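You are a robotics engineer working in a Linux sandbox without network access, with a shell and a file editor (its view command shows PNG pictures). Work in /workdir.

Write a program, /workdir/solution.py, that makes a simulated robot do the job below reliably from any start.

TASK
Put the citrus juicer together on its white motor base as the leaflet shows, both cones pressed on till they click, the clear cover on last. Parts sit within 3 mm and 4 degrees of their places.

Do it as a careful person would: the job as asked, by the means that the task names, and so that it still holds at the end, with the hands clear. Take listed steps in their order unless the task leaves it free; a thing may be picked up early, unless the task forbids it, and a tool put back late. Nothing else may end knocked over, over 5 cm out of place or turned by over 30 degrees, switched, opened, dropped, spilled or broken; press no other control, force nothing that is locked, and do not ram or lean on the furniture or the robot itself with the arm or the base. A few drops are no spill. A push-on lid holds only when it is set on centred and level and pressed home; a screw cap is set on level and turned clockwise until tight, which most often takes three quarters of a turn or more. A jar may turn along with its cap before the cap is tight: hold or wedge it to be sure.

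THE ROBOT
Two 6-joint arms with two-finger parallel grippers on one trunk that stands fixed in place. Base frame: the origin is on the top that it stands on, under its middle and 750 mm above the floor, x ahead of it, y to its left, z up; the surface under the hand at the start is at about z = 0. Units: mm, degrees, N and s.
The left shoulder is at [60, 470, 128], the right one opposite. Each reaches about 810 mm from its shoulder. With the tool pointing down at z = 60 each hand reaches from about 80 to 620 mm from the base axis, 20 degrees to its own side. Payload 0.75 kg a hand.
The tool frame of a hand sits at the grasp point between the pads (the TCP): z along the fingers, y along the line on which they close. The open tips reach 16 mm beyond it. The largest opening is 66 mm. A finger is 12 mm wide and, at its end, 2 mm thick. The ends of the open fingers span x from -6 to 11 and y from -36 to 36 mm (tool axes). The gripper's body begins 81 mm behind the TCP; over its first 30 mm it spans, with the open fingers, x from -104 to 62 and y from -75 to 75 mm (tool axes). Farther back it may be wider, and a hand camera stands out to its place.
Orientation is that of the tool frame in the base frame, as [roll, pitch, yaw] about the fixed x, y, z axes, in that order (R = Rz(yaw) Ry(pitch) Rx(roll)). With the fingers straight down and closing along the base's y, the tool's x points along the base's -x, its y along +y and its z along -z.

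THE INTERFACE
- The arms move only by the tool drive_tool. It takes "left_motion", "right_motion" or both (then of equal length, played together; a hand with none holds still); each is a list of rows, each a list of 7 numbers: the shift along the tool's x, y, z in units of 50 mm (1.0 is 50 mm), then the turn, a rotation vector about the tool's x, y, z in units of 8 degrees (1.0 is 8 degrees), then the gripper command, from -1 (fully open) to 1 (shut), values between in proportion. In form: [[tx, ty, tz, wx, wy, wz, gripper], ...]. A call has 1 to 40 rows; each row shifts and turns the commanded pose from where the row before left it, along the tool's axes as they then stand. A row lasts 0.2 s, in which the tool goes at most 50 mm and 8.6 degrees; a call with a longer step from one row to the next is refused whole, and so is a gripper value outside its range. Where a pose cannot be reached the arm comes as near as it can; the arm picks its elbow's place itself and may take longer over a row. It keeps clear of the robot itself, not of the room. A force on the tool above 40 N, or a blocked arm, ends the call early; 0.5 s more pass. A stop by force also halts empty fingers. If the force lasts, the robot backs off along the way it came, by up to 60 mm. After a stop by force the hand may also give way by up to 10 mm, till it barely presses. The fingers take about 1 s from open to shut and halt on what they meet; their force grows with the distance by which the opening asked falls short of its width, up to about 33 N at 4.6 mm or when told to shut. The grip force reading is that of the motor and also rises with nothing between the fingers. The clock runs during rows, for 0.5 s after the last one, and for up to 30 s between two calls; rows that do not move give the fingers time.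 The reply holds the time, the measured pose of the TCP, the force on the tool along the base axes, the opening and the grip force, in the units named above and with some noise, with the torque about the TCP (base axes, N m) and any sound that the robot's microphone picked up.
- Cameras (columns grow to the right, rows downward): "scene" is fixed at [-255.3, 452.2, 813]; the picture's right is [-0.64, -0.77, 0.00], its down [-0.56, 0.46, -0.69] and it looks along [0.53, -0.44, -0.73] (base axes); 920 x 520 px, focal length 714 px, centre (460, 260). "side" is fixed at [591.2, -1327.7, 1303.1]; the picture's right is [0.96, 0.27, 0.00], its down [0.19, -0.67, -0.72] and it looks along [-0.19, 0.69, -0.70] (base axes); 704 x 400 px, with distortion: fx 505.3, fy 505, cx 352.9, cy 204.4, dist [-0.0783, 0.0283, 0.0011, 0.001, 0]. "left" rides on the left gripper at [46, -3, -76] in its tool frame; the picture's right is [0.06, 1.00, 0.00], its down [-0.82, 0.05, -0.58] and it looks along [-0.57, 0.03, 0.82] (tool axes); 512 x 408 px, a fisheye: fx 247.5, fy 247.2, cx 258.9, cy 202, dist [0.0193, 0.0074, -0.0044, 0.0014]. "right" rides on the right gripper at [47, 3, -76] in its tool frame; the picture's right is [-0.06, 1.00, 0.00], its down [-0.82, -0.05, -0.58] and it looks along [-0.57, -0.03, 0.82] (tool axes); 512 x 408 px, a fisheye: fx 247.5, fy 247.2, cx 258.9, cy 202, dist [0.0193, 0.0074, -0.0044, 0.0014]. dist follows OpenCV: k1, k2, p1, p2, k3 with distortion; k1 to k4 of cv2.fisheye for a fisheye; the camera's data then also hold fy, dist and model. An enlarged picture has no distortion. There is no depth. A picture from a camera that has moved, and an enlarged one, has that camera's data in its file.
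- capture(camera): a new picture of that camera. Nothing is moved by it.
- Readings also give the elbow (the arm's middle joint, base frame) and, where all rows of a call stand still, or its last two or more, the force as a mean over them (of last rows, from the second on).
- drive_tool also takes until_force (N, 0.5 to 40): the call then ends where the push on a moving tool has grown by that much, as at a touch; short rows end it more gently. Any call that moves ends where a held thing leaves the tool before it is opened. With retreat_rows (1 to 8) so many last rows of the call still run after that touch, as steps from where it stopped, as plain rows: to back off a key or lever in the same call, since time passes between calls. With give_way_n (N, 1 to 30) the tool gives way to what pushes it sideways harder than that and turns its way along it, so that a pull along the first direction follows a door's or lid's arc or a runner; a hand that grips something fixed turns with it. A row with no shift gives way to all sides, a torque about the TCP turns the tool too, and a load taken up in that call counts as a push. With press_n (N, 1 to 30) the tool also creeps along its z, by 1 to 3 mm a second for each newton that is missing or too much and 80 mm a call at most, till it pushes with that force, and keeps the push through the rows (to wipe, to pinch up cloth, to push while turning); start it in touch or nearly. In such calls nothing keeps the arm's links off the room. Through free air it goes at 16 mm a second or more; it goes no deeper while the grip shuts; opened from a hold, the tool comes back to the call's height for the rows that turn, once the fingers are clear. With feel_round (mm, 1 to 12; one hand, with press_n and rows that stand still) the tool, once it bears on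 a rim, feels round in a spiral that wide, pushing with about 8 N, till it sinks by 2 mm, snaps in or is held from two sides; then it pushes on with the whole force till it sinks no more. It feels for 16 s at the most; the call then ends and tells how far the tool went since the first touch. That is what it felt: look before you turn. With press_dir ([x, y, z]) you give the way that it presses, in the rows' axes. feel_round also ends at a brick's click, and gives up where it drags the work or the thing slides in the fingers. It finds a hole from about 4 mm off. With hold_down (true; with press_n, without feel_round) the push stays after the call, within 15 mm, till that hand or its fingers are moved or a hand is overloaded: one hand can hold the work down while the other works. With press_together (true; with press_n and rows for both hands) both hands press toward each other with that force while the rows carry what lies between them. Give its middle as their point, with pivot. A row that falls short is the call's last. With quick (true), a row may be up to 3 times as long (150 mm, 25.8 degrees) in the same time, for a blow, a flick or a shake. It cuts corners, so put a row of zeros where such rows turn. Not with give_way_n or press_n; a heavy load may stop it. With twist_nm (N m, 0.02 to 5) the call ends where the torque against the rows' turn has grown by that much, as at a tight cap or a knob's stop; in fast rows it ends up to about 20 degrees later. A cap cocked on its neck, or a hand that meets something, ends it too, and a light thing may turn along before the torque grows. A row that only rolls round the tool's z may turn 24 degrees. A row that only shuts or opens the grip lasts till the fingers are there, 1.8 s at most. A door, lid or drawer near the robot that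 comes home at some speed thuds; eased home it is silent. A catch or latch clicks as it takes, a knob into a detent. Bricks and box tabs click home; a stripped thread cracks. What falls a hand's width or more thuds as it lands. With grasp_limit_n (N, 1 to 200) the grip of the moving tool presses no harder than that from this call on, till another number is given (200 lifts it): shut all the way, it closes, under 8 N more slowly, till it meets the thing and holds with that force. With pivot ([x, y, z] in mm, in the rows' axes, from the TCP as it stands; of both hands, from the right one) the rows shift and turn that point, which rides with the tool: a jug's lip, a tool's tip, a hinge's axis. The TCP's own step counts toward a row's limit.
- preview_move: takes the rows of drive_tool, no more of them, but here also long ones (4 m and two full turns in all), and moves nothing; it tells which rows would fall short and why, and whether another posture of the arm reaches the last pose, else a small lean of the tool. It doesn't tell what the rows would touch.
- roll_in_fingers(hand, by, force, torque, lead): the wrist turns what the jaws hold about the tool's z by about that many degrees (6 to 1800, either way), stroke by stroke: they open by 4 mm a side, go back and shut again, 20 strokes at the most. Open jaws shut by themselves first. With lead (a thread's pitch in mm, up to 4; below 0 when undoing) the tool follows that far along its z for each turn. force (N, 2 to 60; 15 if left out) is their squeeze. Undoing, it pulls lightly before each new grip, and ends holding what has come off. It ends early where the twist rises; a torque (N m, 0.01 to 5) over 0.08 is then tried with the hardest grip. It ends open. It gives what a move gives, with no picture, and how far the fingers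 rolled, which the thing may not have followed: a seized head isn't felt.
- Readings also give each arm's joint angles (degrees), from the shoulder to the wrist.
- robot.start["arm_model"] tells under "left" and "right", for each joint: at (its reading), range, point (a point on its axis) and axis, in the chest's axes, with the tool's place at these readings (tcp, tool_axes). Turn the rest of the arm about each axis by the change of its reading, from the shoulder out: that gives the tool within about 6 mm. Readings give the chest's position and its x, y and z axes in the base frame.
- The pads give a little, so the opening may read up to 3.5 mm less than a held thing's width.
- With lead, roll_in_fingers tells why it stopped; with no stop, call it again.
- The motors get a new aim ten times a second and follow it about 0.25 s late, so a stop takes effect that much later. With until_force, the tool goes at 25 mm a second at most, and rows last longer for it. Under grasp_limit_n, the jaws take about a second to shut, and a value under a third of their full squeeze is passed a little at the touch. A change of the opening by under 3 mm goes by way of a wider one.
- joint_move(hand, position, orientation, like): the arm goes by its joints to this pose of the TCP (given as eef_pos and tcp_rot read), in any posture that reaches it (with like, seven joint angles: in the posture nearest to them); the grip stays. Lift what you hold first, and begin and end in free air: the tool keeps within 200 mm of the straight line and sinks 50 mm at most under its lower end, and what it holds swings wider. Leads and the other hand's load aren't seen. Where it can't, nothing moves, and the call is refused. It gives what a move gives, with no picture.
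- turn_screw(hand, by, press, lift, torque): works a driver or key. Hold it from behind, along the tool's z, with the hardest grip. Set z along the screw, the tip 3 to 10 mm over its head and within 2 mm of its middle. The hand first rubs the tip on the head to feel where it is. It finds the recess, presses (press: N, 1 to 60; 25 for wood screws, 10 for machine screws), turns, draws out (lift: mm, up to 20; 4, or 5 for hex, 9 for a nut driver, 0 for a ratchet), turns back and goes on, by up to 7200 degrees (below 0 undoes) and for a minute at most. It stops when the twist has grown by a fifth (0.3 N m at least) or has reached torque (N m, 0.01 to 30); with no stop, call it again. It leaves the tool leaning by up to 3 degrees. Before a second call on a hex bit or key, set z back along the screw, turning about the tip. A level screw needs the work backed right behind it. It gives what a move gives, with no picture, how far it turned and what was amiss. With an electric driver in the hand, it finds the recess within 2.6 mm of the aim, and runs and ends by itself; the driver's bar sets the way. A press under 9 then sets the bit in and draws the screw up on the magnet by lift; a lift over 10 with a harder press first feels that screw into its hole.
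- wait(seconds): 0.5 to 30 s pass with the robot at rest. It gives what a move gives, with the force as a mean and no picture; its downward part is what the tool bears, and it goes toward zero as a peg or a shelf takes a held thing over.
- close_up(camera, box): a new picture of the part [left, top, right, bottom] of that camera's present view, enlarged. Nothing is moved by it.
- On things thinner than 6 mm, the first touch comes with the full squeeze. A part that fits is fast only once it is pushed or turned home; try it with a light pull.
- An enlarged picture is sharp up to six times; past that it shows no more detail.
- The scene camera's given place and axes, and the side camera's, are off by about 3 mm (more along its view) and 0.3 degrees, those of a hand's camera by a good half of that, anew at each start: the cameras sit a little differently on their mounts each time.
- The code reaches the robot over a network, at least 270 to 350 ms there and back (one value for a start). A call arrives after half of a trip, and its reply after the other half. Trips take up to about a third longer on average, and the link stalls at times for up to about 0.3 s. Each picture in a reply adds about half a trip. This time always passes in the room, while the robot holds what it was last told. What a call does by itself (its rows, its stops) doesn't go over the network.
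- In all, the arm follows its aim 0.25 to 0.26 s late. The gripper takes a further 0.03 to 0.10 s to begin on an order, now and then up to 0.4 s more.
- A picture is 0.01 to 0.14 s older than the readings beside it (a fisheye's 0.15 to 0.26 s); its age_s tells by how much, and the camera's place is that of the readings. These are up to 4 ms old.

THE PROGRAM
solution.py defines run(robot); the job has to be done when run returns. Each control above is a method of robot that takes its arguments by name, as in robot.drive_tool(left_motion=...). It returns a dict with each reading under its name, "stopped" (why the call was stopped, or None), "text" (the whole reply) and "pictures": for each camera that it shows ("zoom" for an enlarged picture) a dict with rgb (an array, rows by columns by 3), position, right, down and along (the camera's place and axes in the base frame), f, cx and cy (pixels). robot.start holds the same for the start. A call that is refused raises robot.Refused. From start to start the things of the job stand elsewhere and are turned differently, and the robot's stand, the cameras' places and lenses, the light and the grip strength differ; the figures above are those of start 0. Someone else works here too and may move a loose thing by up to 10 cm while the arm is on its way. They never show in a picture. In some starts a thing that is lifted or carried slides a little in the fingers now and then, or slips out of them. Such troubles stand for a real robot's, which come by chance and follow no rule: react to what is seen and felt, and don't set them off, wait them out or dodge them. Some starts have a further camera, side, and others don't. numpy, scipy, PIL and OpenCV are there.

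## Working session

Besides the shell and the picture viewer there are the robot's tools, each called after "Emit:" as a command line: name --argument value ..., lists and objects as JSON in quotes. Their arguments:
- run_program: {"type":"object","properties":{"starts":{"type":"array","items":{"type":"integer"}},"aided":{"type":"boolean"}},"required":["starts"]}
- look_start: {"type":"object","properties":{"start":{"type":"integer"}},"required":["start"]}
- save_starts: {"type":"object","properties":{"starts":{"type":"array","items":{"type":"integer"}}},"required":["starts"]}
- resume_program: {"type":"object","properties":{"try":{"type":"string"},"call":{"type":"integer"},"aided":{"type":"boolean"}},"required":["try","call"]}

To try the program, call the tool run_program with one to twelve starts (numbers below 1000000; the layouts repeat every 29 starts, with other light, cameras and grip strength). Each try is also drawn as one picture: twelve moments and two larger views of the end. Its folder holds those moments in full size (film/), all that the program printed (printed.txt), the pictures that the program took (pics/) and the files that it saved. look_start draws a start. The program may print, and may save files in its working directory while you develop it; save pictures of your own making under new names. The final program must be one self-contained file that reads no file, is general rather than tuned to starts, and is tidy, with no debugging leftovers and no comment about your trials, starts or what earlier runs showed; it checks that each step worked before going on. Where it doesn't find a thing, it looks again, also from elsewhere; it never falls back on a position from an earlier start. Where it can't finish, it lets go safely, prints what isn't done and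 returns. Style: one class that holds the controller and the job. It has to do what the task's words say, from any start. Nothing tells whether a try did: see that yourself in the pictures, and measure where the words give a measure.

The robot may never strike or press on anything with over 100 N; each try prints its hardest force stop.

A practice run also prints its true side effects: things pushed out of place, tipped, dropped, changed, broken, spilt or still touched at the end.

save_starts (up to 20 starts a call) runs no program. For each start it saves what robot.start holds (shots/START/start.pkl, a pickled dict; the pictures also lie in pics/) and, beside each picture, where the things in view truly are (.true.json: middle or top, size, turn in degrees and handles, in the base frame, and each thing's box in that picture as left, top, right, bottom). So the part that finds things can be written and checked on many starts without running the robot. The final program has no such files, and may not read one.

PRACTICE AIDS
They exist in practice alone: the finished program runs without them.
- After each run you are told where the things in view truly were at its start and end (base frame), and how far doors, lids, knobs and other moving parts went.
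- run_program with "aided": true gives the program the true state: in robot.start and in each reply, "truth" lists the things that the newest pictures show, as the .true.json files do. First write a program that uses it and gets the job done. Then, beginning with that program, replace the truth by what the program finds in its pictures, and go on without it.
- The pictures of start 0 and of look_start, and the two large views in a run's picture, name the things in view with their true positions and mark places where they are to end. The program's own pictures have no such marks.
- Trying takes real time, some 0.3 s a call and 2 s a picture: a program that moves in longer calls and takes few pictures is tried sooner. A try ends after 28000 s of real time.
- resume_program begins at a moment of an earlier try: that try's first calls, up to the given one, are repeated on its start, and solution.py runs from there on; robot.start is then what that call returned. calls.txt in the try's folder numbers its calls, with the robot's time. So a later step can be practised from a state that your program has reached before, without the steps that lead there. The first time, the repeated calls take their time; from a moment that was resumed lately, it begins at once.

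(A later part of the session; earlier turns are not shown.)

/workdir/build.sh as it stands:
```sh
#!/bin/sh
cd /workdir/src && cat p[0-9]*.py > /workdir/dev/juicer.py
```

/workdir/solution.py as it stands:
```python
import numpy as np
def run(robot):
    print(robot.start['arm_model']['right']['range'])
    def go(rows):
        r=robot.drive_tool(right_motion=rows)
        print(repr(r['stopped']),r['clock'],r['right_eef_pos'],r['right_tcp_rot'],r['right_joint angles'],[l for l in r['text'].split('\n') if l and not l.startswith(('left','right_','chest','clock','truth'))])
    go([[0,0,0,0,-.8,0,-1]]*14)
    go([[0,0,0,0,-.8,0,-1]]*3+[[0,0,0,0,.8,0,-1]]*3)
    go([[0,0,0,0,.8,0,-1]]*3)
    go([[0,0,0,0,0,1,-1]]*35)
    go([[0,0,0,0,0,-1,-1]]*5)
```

Emit:
run_program --starts '[62]' --aided true

```text
start 62: the program ran to its end; ended at 12 s after 5 calls; force stops 0; side effects: none; picture: runs/036_start62/film.png
truly, at the start (base frame, mm): juicer motor base middle [173.0, 20.0, 29.0], turned 16.0 degrees; drive spindle middle [296.0, 6.0, 48.0], turned 106.0 degrees; juicer jug middle [146.0, 225.0, 30.0], turned -12.0 degrees; pulp strainer middle [219.0, -167.0, 11.0], turned 89.0 degrees; pulp sweep middle [338.0, 289.0, 8.0], turned 50.0 degrees; juicer cover middle [232.0, -363.0, 40.0], turned -133.0 degrees; small juicing cone middle [352.0, -140.0, 17.0], turned -10.0 degrees; large juicing cone middle [316.0, 84.0, 24.0], turned 38.0 degrees; leaflet middle [541.0, -20.0, 133.0], turned -95.0 degrees; pepper mill knob middle [298.0, 440.0, 9.0], turned 90.0 degrees; mill spring middle [218.0, 420.0, 8.0], turned 90.0 degrees; pepper grinder ring middle [313.0, 515.0, 7.0], turned 90.0 degrees; pepper mill foot middle [213.0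, 493.0, 10.0], turned 90.0 degrees; pepper mill body middle [233.0, 580.0, 44.0], turned 90.0 degrees; pepper mill head middle [333.0, 603.0, 17.0], turned -90.0 degrees; pepper grinder shaft middle [348.0, 695.0, 69.0], turned -90.0 degrees
truly, at the end (base frame, mm): juicer motor base middle [173.0, 20.0, 29.0], turned 16.0 degrees; drive spindle middle [296.0, 6.0, 48.0], turned 106.0 degrees; juicer jug middle [146.0, 225.0, 30.0], turned -12.0 degrees; pulp strainer middle [219.0, -167.0, 11.0], turned 89.0 degrees; pulp sweep middle [338.0, 289.0, 8.0], turned 50.0 degrees; juicer cover middle [232.0, -363.0, 40.0], turned -133.0 degrees; small juicing cone middle [352.0, -140.0, 17.0], turned -10.0 degrees; large juicing cone middle [316.0, 84.0, 24.0], turned 38.0 degrees; leaflet middle [541.0, -20.0, 133.0], turned -95.0 degrees; pepper mill knob middle [298.0, 440.0, 9.0], turned 90.0 degrees; mill spring middle [218.0, 420.0, 8.0], turned 90.0 degrees; pepper grinder ring middle [313.0, 515.0, 7.0], turned 90.0 degrees; pepper mill foot middle [213.0, 493.0, 10.0], turned 90.0 degrees; pepper mill body middle [233.0, 580.0, 44.0], turned 90.0 degrees; pepper mill head middle [333.0, 603.0, 17.0], turned -90.0 degrees; pepper grinder shaft middle [348.0, 695.0, 69.0], turned -90.0 degrees
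[[-175.0, 175.0], [-104.0, 70.0], [0.0, 0.0], [2.0, 178.0], [-175.0, 175.0], [-105.0, 126.0], [-175.0, 175.0]]
None 3.6 [352.2, -38.8, 241.9] [129.5, 89.0, 129.3] [77.9, 23.4, 0.0, 93.5, -94.8, 79.0, 118.0] ["right joints allow a turn about the tool's z of: [50.0, -290.0]"]
None 5.7 [352.6, -37.7, 220.0] [-95.0, 88.1, -95.0] [77.9, 25.6, 0.0, 94.8, -96.1, 79.4, 119.0] ["right joints allow a turn about the tool's z of: [50.0, -290.0]"]
None 7.1 [350.4, -36.3, 220.0] [-173.9, 70.6, -174.4] [76.9, 21.5, 0.0, 87.8, -75.0, 72.7, 102.7] ["right joints allow a turn about the tool's z of: [70.0, -270.0]"]
None 10.0 [351.3, -36.1, 222.4] [110.9, 17.7, 96.0] [76.7, 21.2, 0.0, 87.6, -74.5, 72.2, 175.2] ['right hand out of reach, approached as far as the arm can: row 10 (row 10: joint 6 at its end (1 is at the shoulder); short by 1.0 mm and 7.0 degrees)', "right joints allow a turn about the tool's z of: [0.0, -350.0]"]
None 11.8 [351.2, -35.3, 223.9] [124.2, 52.7, 117.9] [76.7, 21.1, 0.0, 87.3, -74.3, 72.1, 135.8] ["right joints allow a turn about the tool's z of: [40.0, -310.0]"]
```

```bash
cd /workdir && ./build.sh; cp dev/juicer.py solution.py && cmp solution.py bak/solution_v1.py && echo same; wc -l src/*.py
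```

```text
same
  197 src/p0_head.py
   74 src/p1_kin.py
  147 src/p2_motion.py
  397 src/p3_vision.py
  147 src/p4_plan.py
  214 src/p5_search.py
  289 src/p6_job.py
    4 src/p9_tail.py
 1469 total
```

```bash
cd /workdir && cat src/p0_head.py src/p1_kin.py src/p2_motion.py
```

```text
"""Puts the citrus juicer together on its motor base.

Each part is measured by fitting its outline to the pictures of the hand cameras. The same fits feed a Kalman
filter that learns how far the hands truly are from their readings. Lengths are in mm, angles in radians.
"""
import itertools
from types import SimpleNamespace as Bag

import cv2
import numpy as np
from numpy.linalg import norm
from scipy.spatial.transform import Rotation

DEG = np.pi / 180
UP = np.array([0., 0., 1.])

# Colour cues: weights on log red, green and blue that rise where an edge is crossed in the given direction.
PALE, GREEN, YELLOW, ORANGE = (-1, 0, 1), (-.7, 1, -.3), (0, 1, -1), (1, 0, -1)
LIGHT, DARK, UNGREEN = (.6, .6, .6), (-.6, -.6, -.6), (.7, -1, .3)
INWARD, OUTWARD, UPWARD = (-1, 0), (1, 0), (0, 1)

# Tints: how a colour differs from the table's in log red over green, log blue over green and log green.
TINTS = Bag(white=(-.19, .3, .35), grey=(-.1, .25, -.4), clear=(-.09, .22, 0), green=(-.42, -.43, .05),
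            yellow=(-.07, -.66, .15), orange=(.25, -.48, -.17))
CLIPPED = np.log(258)


def shaped(**features):
    """Describes a part as a body of revolution, in a frame at the middle of its bottom.

    Form      profile: (radius, height) from the bottom, round the outside, to the top; body: the same for a hollow
              part; knob: a profile on top; blades: (root, end, half width, height); floor: height of a hollow in which
              a dropped part may land; lies: the tilts at which it rests when it has fallen over.
    Looks     cues: what changes on entering the silhouette; skip: corners of the profile that do not show;
              rings: further edges as (radius, height, direction, cues...); spot: a point that has the tint;
              spokes: green features that show its turn, as (directions, inner radius, outer radius, height);
              sure: the agreement with the pictures at which it counts as found.
    Handling  hold: (radius, height) of the fingertips on it; width: the opening then; gape: the opening with which the
              fingers come; seat: height of its bottom in the finished juicer; gates: heights at which it has to be
              centred on the way there; slack: how far from the axis it may be let go; clicks: it has to be pressed on.
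    """
    usual = dict(skip=(), rings=(), clear=False, clicks=False, lies=(), sure=.37, spokes=None, floor=None, slack=4.5)
    return Bag(**{**usual, **features})


# The parts, in the order of the leaflet.
SHAPES = {
    'base': shaped(
        profile=[(0, 0), (68, 0), (68, 43), (65.9, 58), (62.9, 58), (62.9, 52), (12.9, 52), (12.9, 38), (0, 38)],
        cues=[PALE], skip=[1], tint=TINTS.white, spot=(35, 0, 52), radius=68, height=58, floor=52, seat=0,
        rings=[(62.9, 58, OUTWARD, LIGHT), (65.9, 58, INWARD, LIGHT), (12.9, 52.2, OUTWARD, LIGHT),
               (68.1, 8.8, UPWARD, UNGREEN)]),
    'spindle': shaped(
        profile=[(0, 0), (11.3, 0), (11.3, 12.6), (5, 12.6), (5, 84), (3.8, 84), (3.8, 95.1), (2.3, 97), (0, 97)],
        cues=[PALE, DARK], tint=TINTS.grey, spot=(0, 0, 16), sure=.57, lies=[95],
        radius=12, height=97, seat=38, gates=[52], hold=(0, 62), width=9, gape=36),
    'jug': shaped(
        profile=[(0, 0), (61.4, 0), (64.9, 59.6), (0, 59.6)], cues=[PALE], clear=True,
        rings=[(9.55, 47.5, INWARD, LIGHT), (6.1, 47.5, OUTWARD, LIGHT), (61.95, 59.6, OUTWARD, LIGHT)],
        body=[(0, 0), (61.4, 0), (65, 30), (65, 60), (62, 60), (58.5, 3), (9.5, 3), (9.5, 47.5), (0, 47.5)],
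        tint=TINTS.clear, spot=(30, 0, 3), spokes=([180], 70, 90, 58),
        radius=65, height=60, floor=3, seat=52, gates=[135, 122, 58], hold=(0, 28), width=18.5, gape=44),
    'strainer': shaped(
        profile=[(6.4, 0), (60, 0), (60, 12), (67.5, 12.2), (67.5, 16), (60.3, 16), (60.3, 22), (57.4, 22),
                 (57.4, 4.2), (6.4, 4.2)], cues=[PALE], skip=[0, 1, 9], tint=TINTS.white, spot=(-61, 0, 18),
        rings=[(57.4, 22, OUTWARD, LIGHT), (60.3, 22, INWARD, LIGHT), (6.4, 4.3, OUTWARD, LIGHT)],
        radius=68, height=22, floor=4.2, seat=99.7, gates=[135, 122, 112], hold=(62.5, 8.5), width=10, gape=26),
    'sweep': shaped(
        profile=[(5.6, 0), (11, 0), (11, 15), (5.6, 15)], cues=[GREEN], skip=[0, 3], blades=(11, 51, 1.5, 9.5),
        rings=[(5.6, 15, OUTWARD, LIGHT, GREEN)], tint=TINTS.green, spot=(8.5, 0, 15),
        spokes=([0, 120, 240], 18, 46, 6),
        radius=51, height=15, seat=104, gates=[135, 122], hold=(1.5, 5.5), width=21, gape=36),
    'small cone': shaped(
        profile=[(0, 0), (23, 0), (23, 2.6), (20, 2.6), (20, 12.5), (16.8, 21), (12.4, 27.4), (8, 31.2), (3, 34),
                 (0, 34)], cues=[YELLOW], tint=TINTS.yellow, spot=(0, 0, 20), clicks=True, lies=[115],
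        radius=23, height=34, seat=122, gates=[135], hold=(0, 6.5), width=38.5, gape=60),
    'large cone': shaped(
        profile=[(0, 0), (29, 0), (29, 11), (25.3, 24.6), (21.7, 31.7), (15.9, 39.1), (7, 46), (3, 48), (0, 48)],
        cues=[ORANGE], tint=TINTS.orange, spot=(0, 0, 28), clicks=True, lies=[120],
        radius=29, height=48, seat=124.7, gates=[138, 134], hold=(0, 4.5), width=55, gape=66),
    'cover': shaped(
        profile=[(0, 0), (65, 0), (64.5, 23.4), (57.5, 45.6), (49, 52.5), (30, 60.5), (11, 64), (0, 64)],
        cues=[PALE], clear=True, knob=[(0, 64), (11, 64.2), (12, 78), (10.5, 80), (0, 80)],
        tint=TINTS.green, spot=(0, 0, 76), sure=.48,
        radius=65, height=80, seat=116, slack=.9, gates=[122], hold=(0, 67), width=22, gape=46),
}
HOVER = 18  # how far above the other parts a hand or its load comes to a halt
CRAMPED = 70  # the cost from which a posture is of no use
LEAFLET = np.array([(-210, 0, 0), (210, 0, 0), (210, 153, 265), (-210, 153, 265)], float)  # its corners

# The hand, in tool axes; a finger's y counts from half the opening.
FINGERTIP = np.array([3.8, 0, 16])
FINGER_EDGE = np.array([(-14.3, 3.66, -20), (-1.14, 0, 16), (8.78, 0, 16), (8.78, 1.53, 16), (11.83, 9.11, 0)])
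FINGER_HULL = np.array([(-1.2, 0, 16), (8.8, 0, 16), (8.8, 1.6, 16), (-1.2, 1.6, 16), (-26, 7, -52), (20, 7, -45),
                        (22, 36, -45), (-26, 36, -52)])

# The six joints of an arm: their places in the readings, half the band in which friction holds them still,
# their stiffness in N mm a radian, and the spread of their steady and of their posture-bound reading errors.
JOINTS = [0, 1, 3, 4, 5, 6]
PLAY = np.array([.15, .95, .36, .2, .26, .17]) * DEG
STIFFNESS = np.array([43, 265, 227, 10.4, 37, 10.4]) * 1000
STEADY_ERROR = np.array([1.2, .7, .7, 2.5, 1.2, 3]) * DEG
POSTURE_ERROR = np.array([.04, .05, .06, .15, .12, .3]) * DEG


def turn(vector):
    """The rotation matrix of a rotation vector."""
    return cv2.Rodrigues(np.asarray(vector, float))[0]


def unturn(rotation):
    return Rotation.from_matrix(rotation).as_rotvec()


def frame(position=(0, 0, 0), rotation=np.eye(3)):
    pose = np.eye(4)
    pose[:3, :3], pose[:3, 3] = rotation, position
    return pose


def frames(positions, turns):
    poses = np.tile(np.eye(4), (len(positions), 1, 1))
    poses[:, :3, 3], poses[:, :3, :3] = positions, Rotation.from_rotvec(turns).as_matrix()
    return poses


def yawed(angle):
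    return frame(rotation=turn(angle * UP))


def invert(pose):
    return frame(-pose[:3, :3].T @ pose[:3, 3], pose[:3, :3].T)


def apply(pose, points):
    return np.asarray(points, float) @ pose[:3, :3].T + pose[:3, 3]


def moved(pose, step):
    """The pose shifted by step[:3] and turned about its own origin by step[3:], both in base axes."""
    return frame(pose[:3, 3] + step[:3], turn(step[3:]) @ pose[:3, :3])


def between(start, end):
    """The step that takes one pose to another, as moved takes it."""
    return np.r_[end[:3, 3] - start[:3, 3], unturn(end[:3, :3] @ start[:3, :3].T)]


def raised(pose, height):
    return frame(height * UP) @ pose


def levelled(pose, height):
    """The pose set upright and at this height."""
    return frame((*pose[:2, 3], height), turn(np.cross(pose[:3, 2], UP)) @ pose[:3, :3])


def unit(vectors):
    return vectors / (norm(vectors, axis=-1, keepdims=True) + 1e-12)


def dot(a, b):
    return np.sum(a * b, axis=-1)


def spread(across, height, tilt, spin):
    """The variances of a pose, from its spreads in mm and degrees."""
    return np.diag(np.array([across, across, height, tilt * DEG, tilt * DEG, spin * DEG]) ** 2)


def hand_pose(tip, heading, lean):
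    """The tool pose with the fingertips at tip, the fingers pointing down and leaning towards the heading."""
    rotation = turn(heading * UP) @ turn((0, np.pi - lean, 0))
    return frame(tip - rotation @ FINGERTIP, rotation)


class Juicer:
    """The controller of both arms and the job that they do."""

    Trouble = RuntimeError

    def __init__(self, robot):
        self.robot = robot
        self.arms = [self.describe_arm(name, 18 * i) for i, name in enumerate(('left', 'right'))]
        self.parts = {name: Bag(name=name, shape=shape, slot=slice(36 + 6 * i, 42 + 6 * i), seated=name == 'base',
                                pose=None, origin=None, lost=None, mistaken=[], presses=0)
                      for i, (name, shape) in enumerate(SHAPES.items())}
        # The filter's unknowns: each arm's two kinds of joint errors and its camera's mount, then the parts' poses.
        mount_error = np.r_[2, 2, 3, [.15 * DEG] * 3]
        self.doubt = np.diag(np.r_[np.tile(np.r_[STEADY_ERROR, POSTURE_ERROR, mount_error], 2), np.ones(48)] ** 2)
        self.leaflet = None
        self.surveys = 0
        self.troubles = (RuntimeError, ValueError, robot.Refused)
        self.heard = ''
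        self.solids = {}
        self.fields = {}

    # ---------------------------------------------------------------- kinematics

    def describe_arm(self, name, slot):
        """An arm's dimensions and all that is known of its state."""
        start = self.robot.start
        model = start['arm_model'][name]
        shoulder, elbow, wrist = np.array(model['point'])[[1, 3, 5]]
        arm = Bag(name=name, slot=slot, side=np.sign(model['axis'][0][2]), shoulder=shoulder + start['chest position'],
                  upper=norm(elbow - shoulder), fore=norm(wrist - elbow), hand=norm(model['tcp'] - wrist),
                  bend=model['at'][3] * DEG - np.arccos(unit(elbow - shoulder) @ unit(wrist - elbow)),
                  limits=np.array(model['range'])[JOINTS].T * DEG, steady=np.zeros(6), posture=np.zeros(6),
                  bias=np.zeros(6), way=np.zeros(6), command=None, grip=-1., held=None, grasp=None,
                  setbacks=0, calibrated=False, table=np.log([202., 162, 116]))
        self.read(arm, start)
        arm.lens, arm.last_look = self.view(start['pictures'][name]), arm.q
        arm.mount = invert(self.forward(arm, arm.q)[0]) @ arm.lens.pose
        return arm

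    @staticmethod
    def forward(arm, q):
        """The tool pose at these joint angles, with each joint's axis and a point on it."""
        waist = turn((0, 0, arm.side * q[0]))
        elbow = arm.shoulder + arm.upper * (waist @ turn((0, q[1] + arm.bend, 0)))[:, 2]
        fore = waist @ turn((0, q[1] + q[2], 0))
        wrist = elbow + arm.fore * fore[:, 2]
        rolled = fore @ turn((0, 0, arm.side * q[3]))
        tool = rolled @ turn((0, q[4], 0)) @ turn((0, 0, arm.side * q[5]))
        axes = [arm.side * UP, waist[:, 1], waist[:, 1], arm.side * fore[:, 2], rolled[:, 1], arm.side * tool[:, 2]]
        points = [arm.shoulder, arm.shoulder, elbow, wrist, wrist, wrist]
        return frame(wrist + arm.hand * tool[:, 2], tool), np.array(axes), np.array(points)

    @staticmethod
    def backward(arm, pose):
        """The joint angles for a tool pose; out of reach the arm is stretched towards it."""
        x, y, z = pose[:3, 3] - arm.hand * pose[:3, 2] - arm.shoulder
        cosine = (x * x + y * y + z * z - arm.upper ** 2 - arm.fore ** 2) / (2 * arm.upper * arm.fore)
        fold = np.arccos(np.clip(cosine, -1, 1))
        tilt = np.arctan2(np.hypot(x, y), z) - np.arctan2(arm.fore * np.sin(fold), arm.upper + arm.fore * np.cos(fold))
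        waist = np.arctan2(y, x)
        rest = (turn((0, 0, waist)) @ turn((0, tilt + fold, 0))).T @ pose[:3, :3]
        return np.array([arm.side * waist, tilt - arm.bend, fold + arm.bend,
                         arm.side * np.arctan2(rest[1, 2], rest[0, 2]), np.arccos(np.clip(rest[2, 2], -1, 1)),
                         arm.side * np.arctan2(rest[2, 1], -rest[2, 0])])

    def jacobian(self, arm, q, point):
        """How a point of the tool shifts, and how the tool turns, with each joint."""
        _, axes, points = self.forward(arm, q)
        return np.vstack([np.cross(axes, point - points).T, axes.T])

    def tool(self, arm, q=None):
        """Where the tool truly is at these readings, or at the present ones."""
        return self.forward(arm, (arm.q if q is None else q) + arm.steady + arm.posture)[0]

    def joints_for(self, arm, pose):
        """The readings at which the tool truly has this pose."""
        return self.backward(arm, pose) - arm.steady - arm.posture

    @staticmethod
    def freedom(arm, q):
        """How far these joint angles are from a limit, a stretched elbow or a straight wrist."""
        return min(np.min(q - arm.limits[0]) - 3 * DEG, np.min(arm.limits[1] - q) - 3 * DEG,
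                   q[2] - arm.bend - 22 * DEG, 150 * DEG - q[2], q[4] - 14 * DEG, 110 * DEG - abs(q[3]))

    def read(self, arm, reply):
        """Takes over the readings; the pose refines the coarser joint angles."""
        q = np.array(reply[arm.name + '_joint angles'])[JOINTS] * DEG
        rotation = Rotation.from_euler('xyz', reply[arm.name + '_tcp_rot'], degrees=True).as_matrix()
        pose = frame(reply[arm.name + '_eef_pos'], rotation)
        weights = 1 / np.repeat([.1, .05 * DEG], 3)
        system = np.vstack([self.jacobian(arm, q, pose[:3, 3]) * weights[:, None], np.eye(6) / (.04 * DEG)])
        miss = between(self.forward(arm, q)[0], pose) * weights
        arm.q = q + np.linalg.lstsq(system, np.r_[miss, np.zeros(6)], rcond=None)[0]
        arm.opening = reply[arm.name + '_opening']

    # ---------------------------------------------------------------- motion

    def call(self, control, **arguments):
        """Calls one of the robot's controls, and keeps its readings and what was heard."""
        reply = getattr(self.robot, control)(**arguments)
        for arm in self.arms:
            if arm.name + '_joint angles' in reply:
                self.read(arm, reply)
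        self.heard += reply['text']
        return reply

    def rest_command(self, arm, q):
        """The command that holds the joints at q, in the middle of their friction bands."""
        tool, axes, points = self.forward(arm, q)
        lever = np.cross(axes[1], (points[2] + points[3] + 1.3 * tool[:3, 3]) / 3.3 - points[1])[2]
        return q + arm.bias + np.array([0, lever / 370, -.36, 0, -.05, 0]) * DEG

    def anchor(self, arm):
        """Makes the robot's commanded pose known again, without moving the arm."""
        arm.command = self.rest_command(arm, arm.q)
        arm.way = np.zeros(6)
        pose = self.forward(arm, arm.command)[0]
        try:
            self.call('joint_move', hand=arm.name, position=pose[:3, 3].tolist(),
                      orientation=Rotation.from_matrix(pose[:3, :3]).as_euler('xyz', degrees=True).tolist(),
                      like=np.insert(arm.q / DEG, 2, 0).tolist())
        except self.robot.Refused:
            arm.command = arm.q

    def drive(self, arm, commands, still=0):
        """Sends joint commands as rows of tool steps; a stop raises Trouble."""
        rows, pose = [], self.forward(arm, arm.command)[0]
        for command in commands:
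            span = between(pose, self.forward(arm, command)[0])
            count = int(max(norm(span[:3]) / 42, norm(span[3:]) / (7 * DEG))) + 1
            for q in np.linspace(arm.command, command, count + 1)[1:]:
                before, pose = pose, self.forward(arm, q)[0]
                step = invert(before) @ pose
                rows.append([*(step[:3, 3] / 50).tolist(), *(unturn(step[:3, :3]) / (8 * DEG)).tolist(), arm.grip])
            arm.command = command
        rows += [[0.] * 6 + [arm.grip]] * still
        for first in range(0, len(rows), 40):
            stopped = self.call('drive_tool', **{arm.name + '_motion': rows[first:first + 40]})['stopped']
            if stopped:
                self.anchor(arm)
                raise self.Trouble(f'the {arm.name} arm was stopped ({stopped})')

    def follow(self, arm, path, still=0):
        """Leads the joints through these angles, each pushed to the edge of its friction band, and learns the rest."""
        commands, last = [], arm.q
        for q in path:
            moving = np.abs(q - last) > 1e-6
            arm.way = np.where(moving, np.sign(q - last), arm.way * np.maximum(1 - .25 * DEG / PLAY, 0) ** (
                np.abs(arm.way) == 1))
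            commands.append(self.rest_command(arm, q) + arm.way * PLAY)
            last = q
        self.drive(arm, commands, still)
        arm.bias = np.clip(arm.bias + .6 * (last - arm.q), -.6 * DEG, .6 * DEG)

    @staticmethod
    def eased(count):
        share = np.linspace(0, 1, int(count) + 1)[1:]
        return share * share * (3 - 2 * share)

    def glide(self, arm, goal, speed=100, still=0):
        """Moves the tool in a straight line."""
        start = self.tool(arm)
        span = between(start, goal)
        count = 2 + 6 * max(norm(span[:3]) / speed, norm(span[3:]) / (25 * DEG))
        path = [self.joints_for(arm, moved(start, span * share)) for share in self.eased(count)]
        if min(self.freedom(arm, q) for q in path[len(path) // 2:]) < -10 * DEG:
            raise self.Trouble(f'the {arm.name} arm cannot reach that far')
        self.follow(arm, path, still)

    def swing(self, arm, stations, speed=170, still=0):
        """Moves the joints evenly from station to station."""
        path, start = [], arm.q
        for end in stations:
            span = between(self.tool(arm, start), self.tool(arm, end))
            count = 2 + 6 * max(norm(span[:3]) / speed, max(norm(span[3:]), np.abs(end - start).max()) / (35 * DEG))
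            path += [start + (end - start) * share for share in self.eased(count)]
            start = end
        self.follow(arm, path, still)

    def miss(self, arm, goal, point):
        """What is left to do to bring a point of the tool to where the goal pose has it."""
        return between(self.tool(arm) @ frame(point), goal @ frame(point))

    def nudge(self, arm, goal, point, height_weight=.6):
        """One small correction. Joints start with a jerk, so those that would add little are left at rest."""
        weights = np.array([1, 1, height_weight, .8 / DEG, .8 / DEG, .25 / DEG])
        miss = self.miss(arm, goal, point) * weights
        system = self.jacobian(arm, arm.q + arm.steady, apply(self.tool(arm), point)) * weights[:, None]
        start_cost = np.array([.45, .3, .3, .12, .15, .1]) ** 2
        reverse_cost = np.array([.3, 1.5, .4, .1, .1, .1]) ** 2
        options = []
        for free in itertools.product((0, 1), repeat=6):
            step = np.linalg.lstsq(system * free, miss, rcond=1e-6)[0] * free
            cost = norm(system @ step - miss) ** 2 + start_cost @ free + reverse_cost @ (step * arm.way < 0)
            options.append((cost, step))
        step = min(options, key=lambda option: option[0])[1]
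        count = 1 + int(norm(self.miss(arm, goal, point)[:3]) / 3)
        self.follow(arm, [arm.q + step * (i + 1) / count for i in range(count)], still=1)

    def settle(self, arm, goal, point=FINGERTIP, across=.6, height=1.2):
        """Corrects until a point of the tool is this near to its goal, and tells whether it got there."""
        for _ in range(8):
            miss = self.miss(arm, goal, point)
            if norm(miss[:2]) < across and abs(miss[2]) < height and norm(miss[3:5]) < .8 * DEG:
                return True
            self.nudge(arm, goal, point)
        return False

    def lower(self, arm, goal, point=FINGERTIP, stride=5., across=1.):
        """Goes down to the goal in corrected strides. Returns the height that is left where something is in the way."""
        bias, stalls = arm.bias, 0
        left = -self.miss(arm, goal, point)[2]
        for _ in range(int(3 * left / stride) + 8):
            if left < .5 or stalls == 3 or arm.held and self.clicked():
                break
            off = norm(self.miss(arm, goal, point)[:2]) > across
            asked = min(left, stride / 3 if off else stride)
            self.nudge(arm, raised(goal, left - asked), point, height_weight=1.)
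            before, left = left, -self.miss(arm, goal, point)[2]
            stalls = stalls + 1 if before - left < .3 * asked else 0
            bias = arm.bias if stalls == 0 else bias
        arm.bias = bias
        return left

    def clicked(self):
        return 'snap' in self.heard or 'click' in self.heard

    def press(self, arm, force):
        """Pushes straight down with the fingertips, by the stiffness of the joints, and eases off again."""
        torques = -force * self.jacobian(arm, arm.q + arm.steady, apply(self.tool(arm), FINGERTIP))[2]
        strain = torques / STIFFNESS
        loaded = self.rest_command(arm, arm.q) + strain + np.clip(strain, -PLAY, PLAY)
        self.drive(arm, np.linspace(arm.command, loaded, 6)[1:], still=2)
        self.drive(arm, np.linspace(arm.command, self.rest_command(arm, arm.q), 3)[1:])
        arm.way = np.zeros(6)

    def set_opening(self, arm, opening):
        grip = float(np.clip(1 - opening / 33, -1, 1))
        if grip != arm.grip or abs(arm.opening - opening) > 3:
            arm.grip = grip
            self.drive(arm, [], still=3)
```

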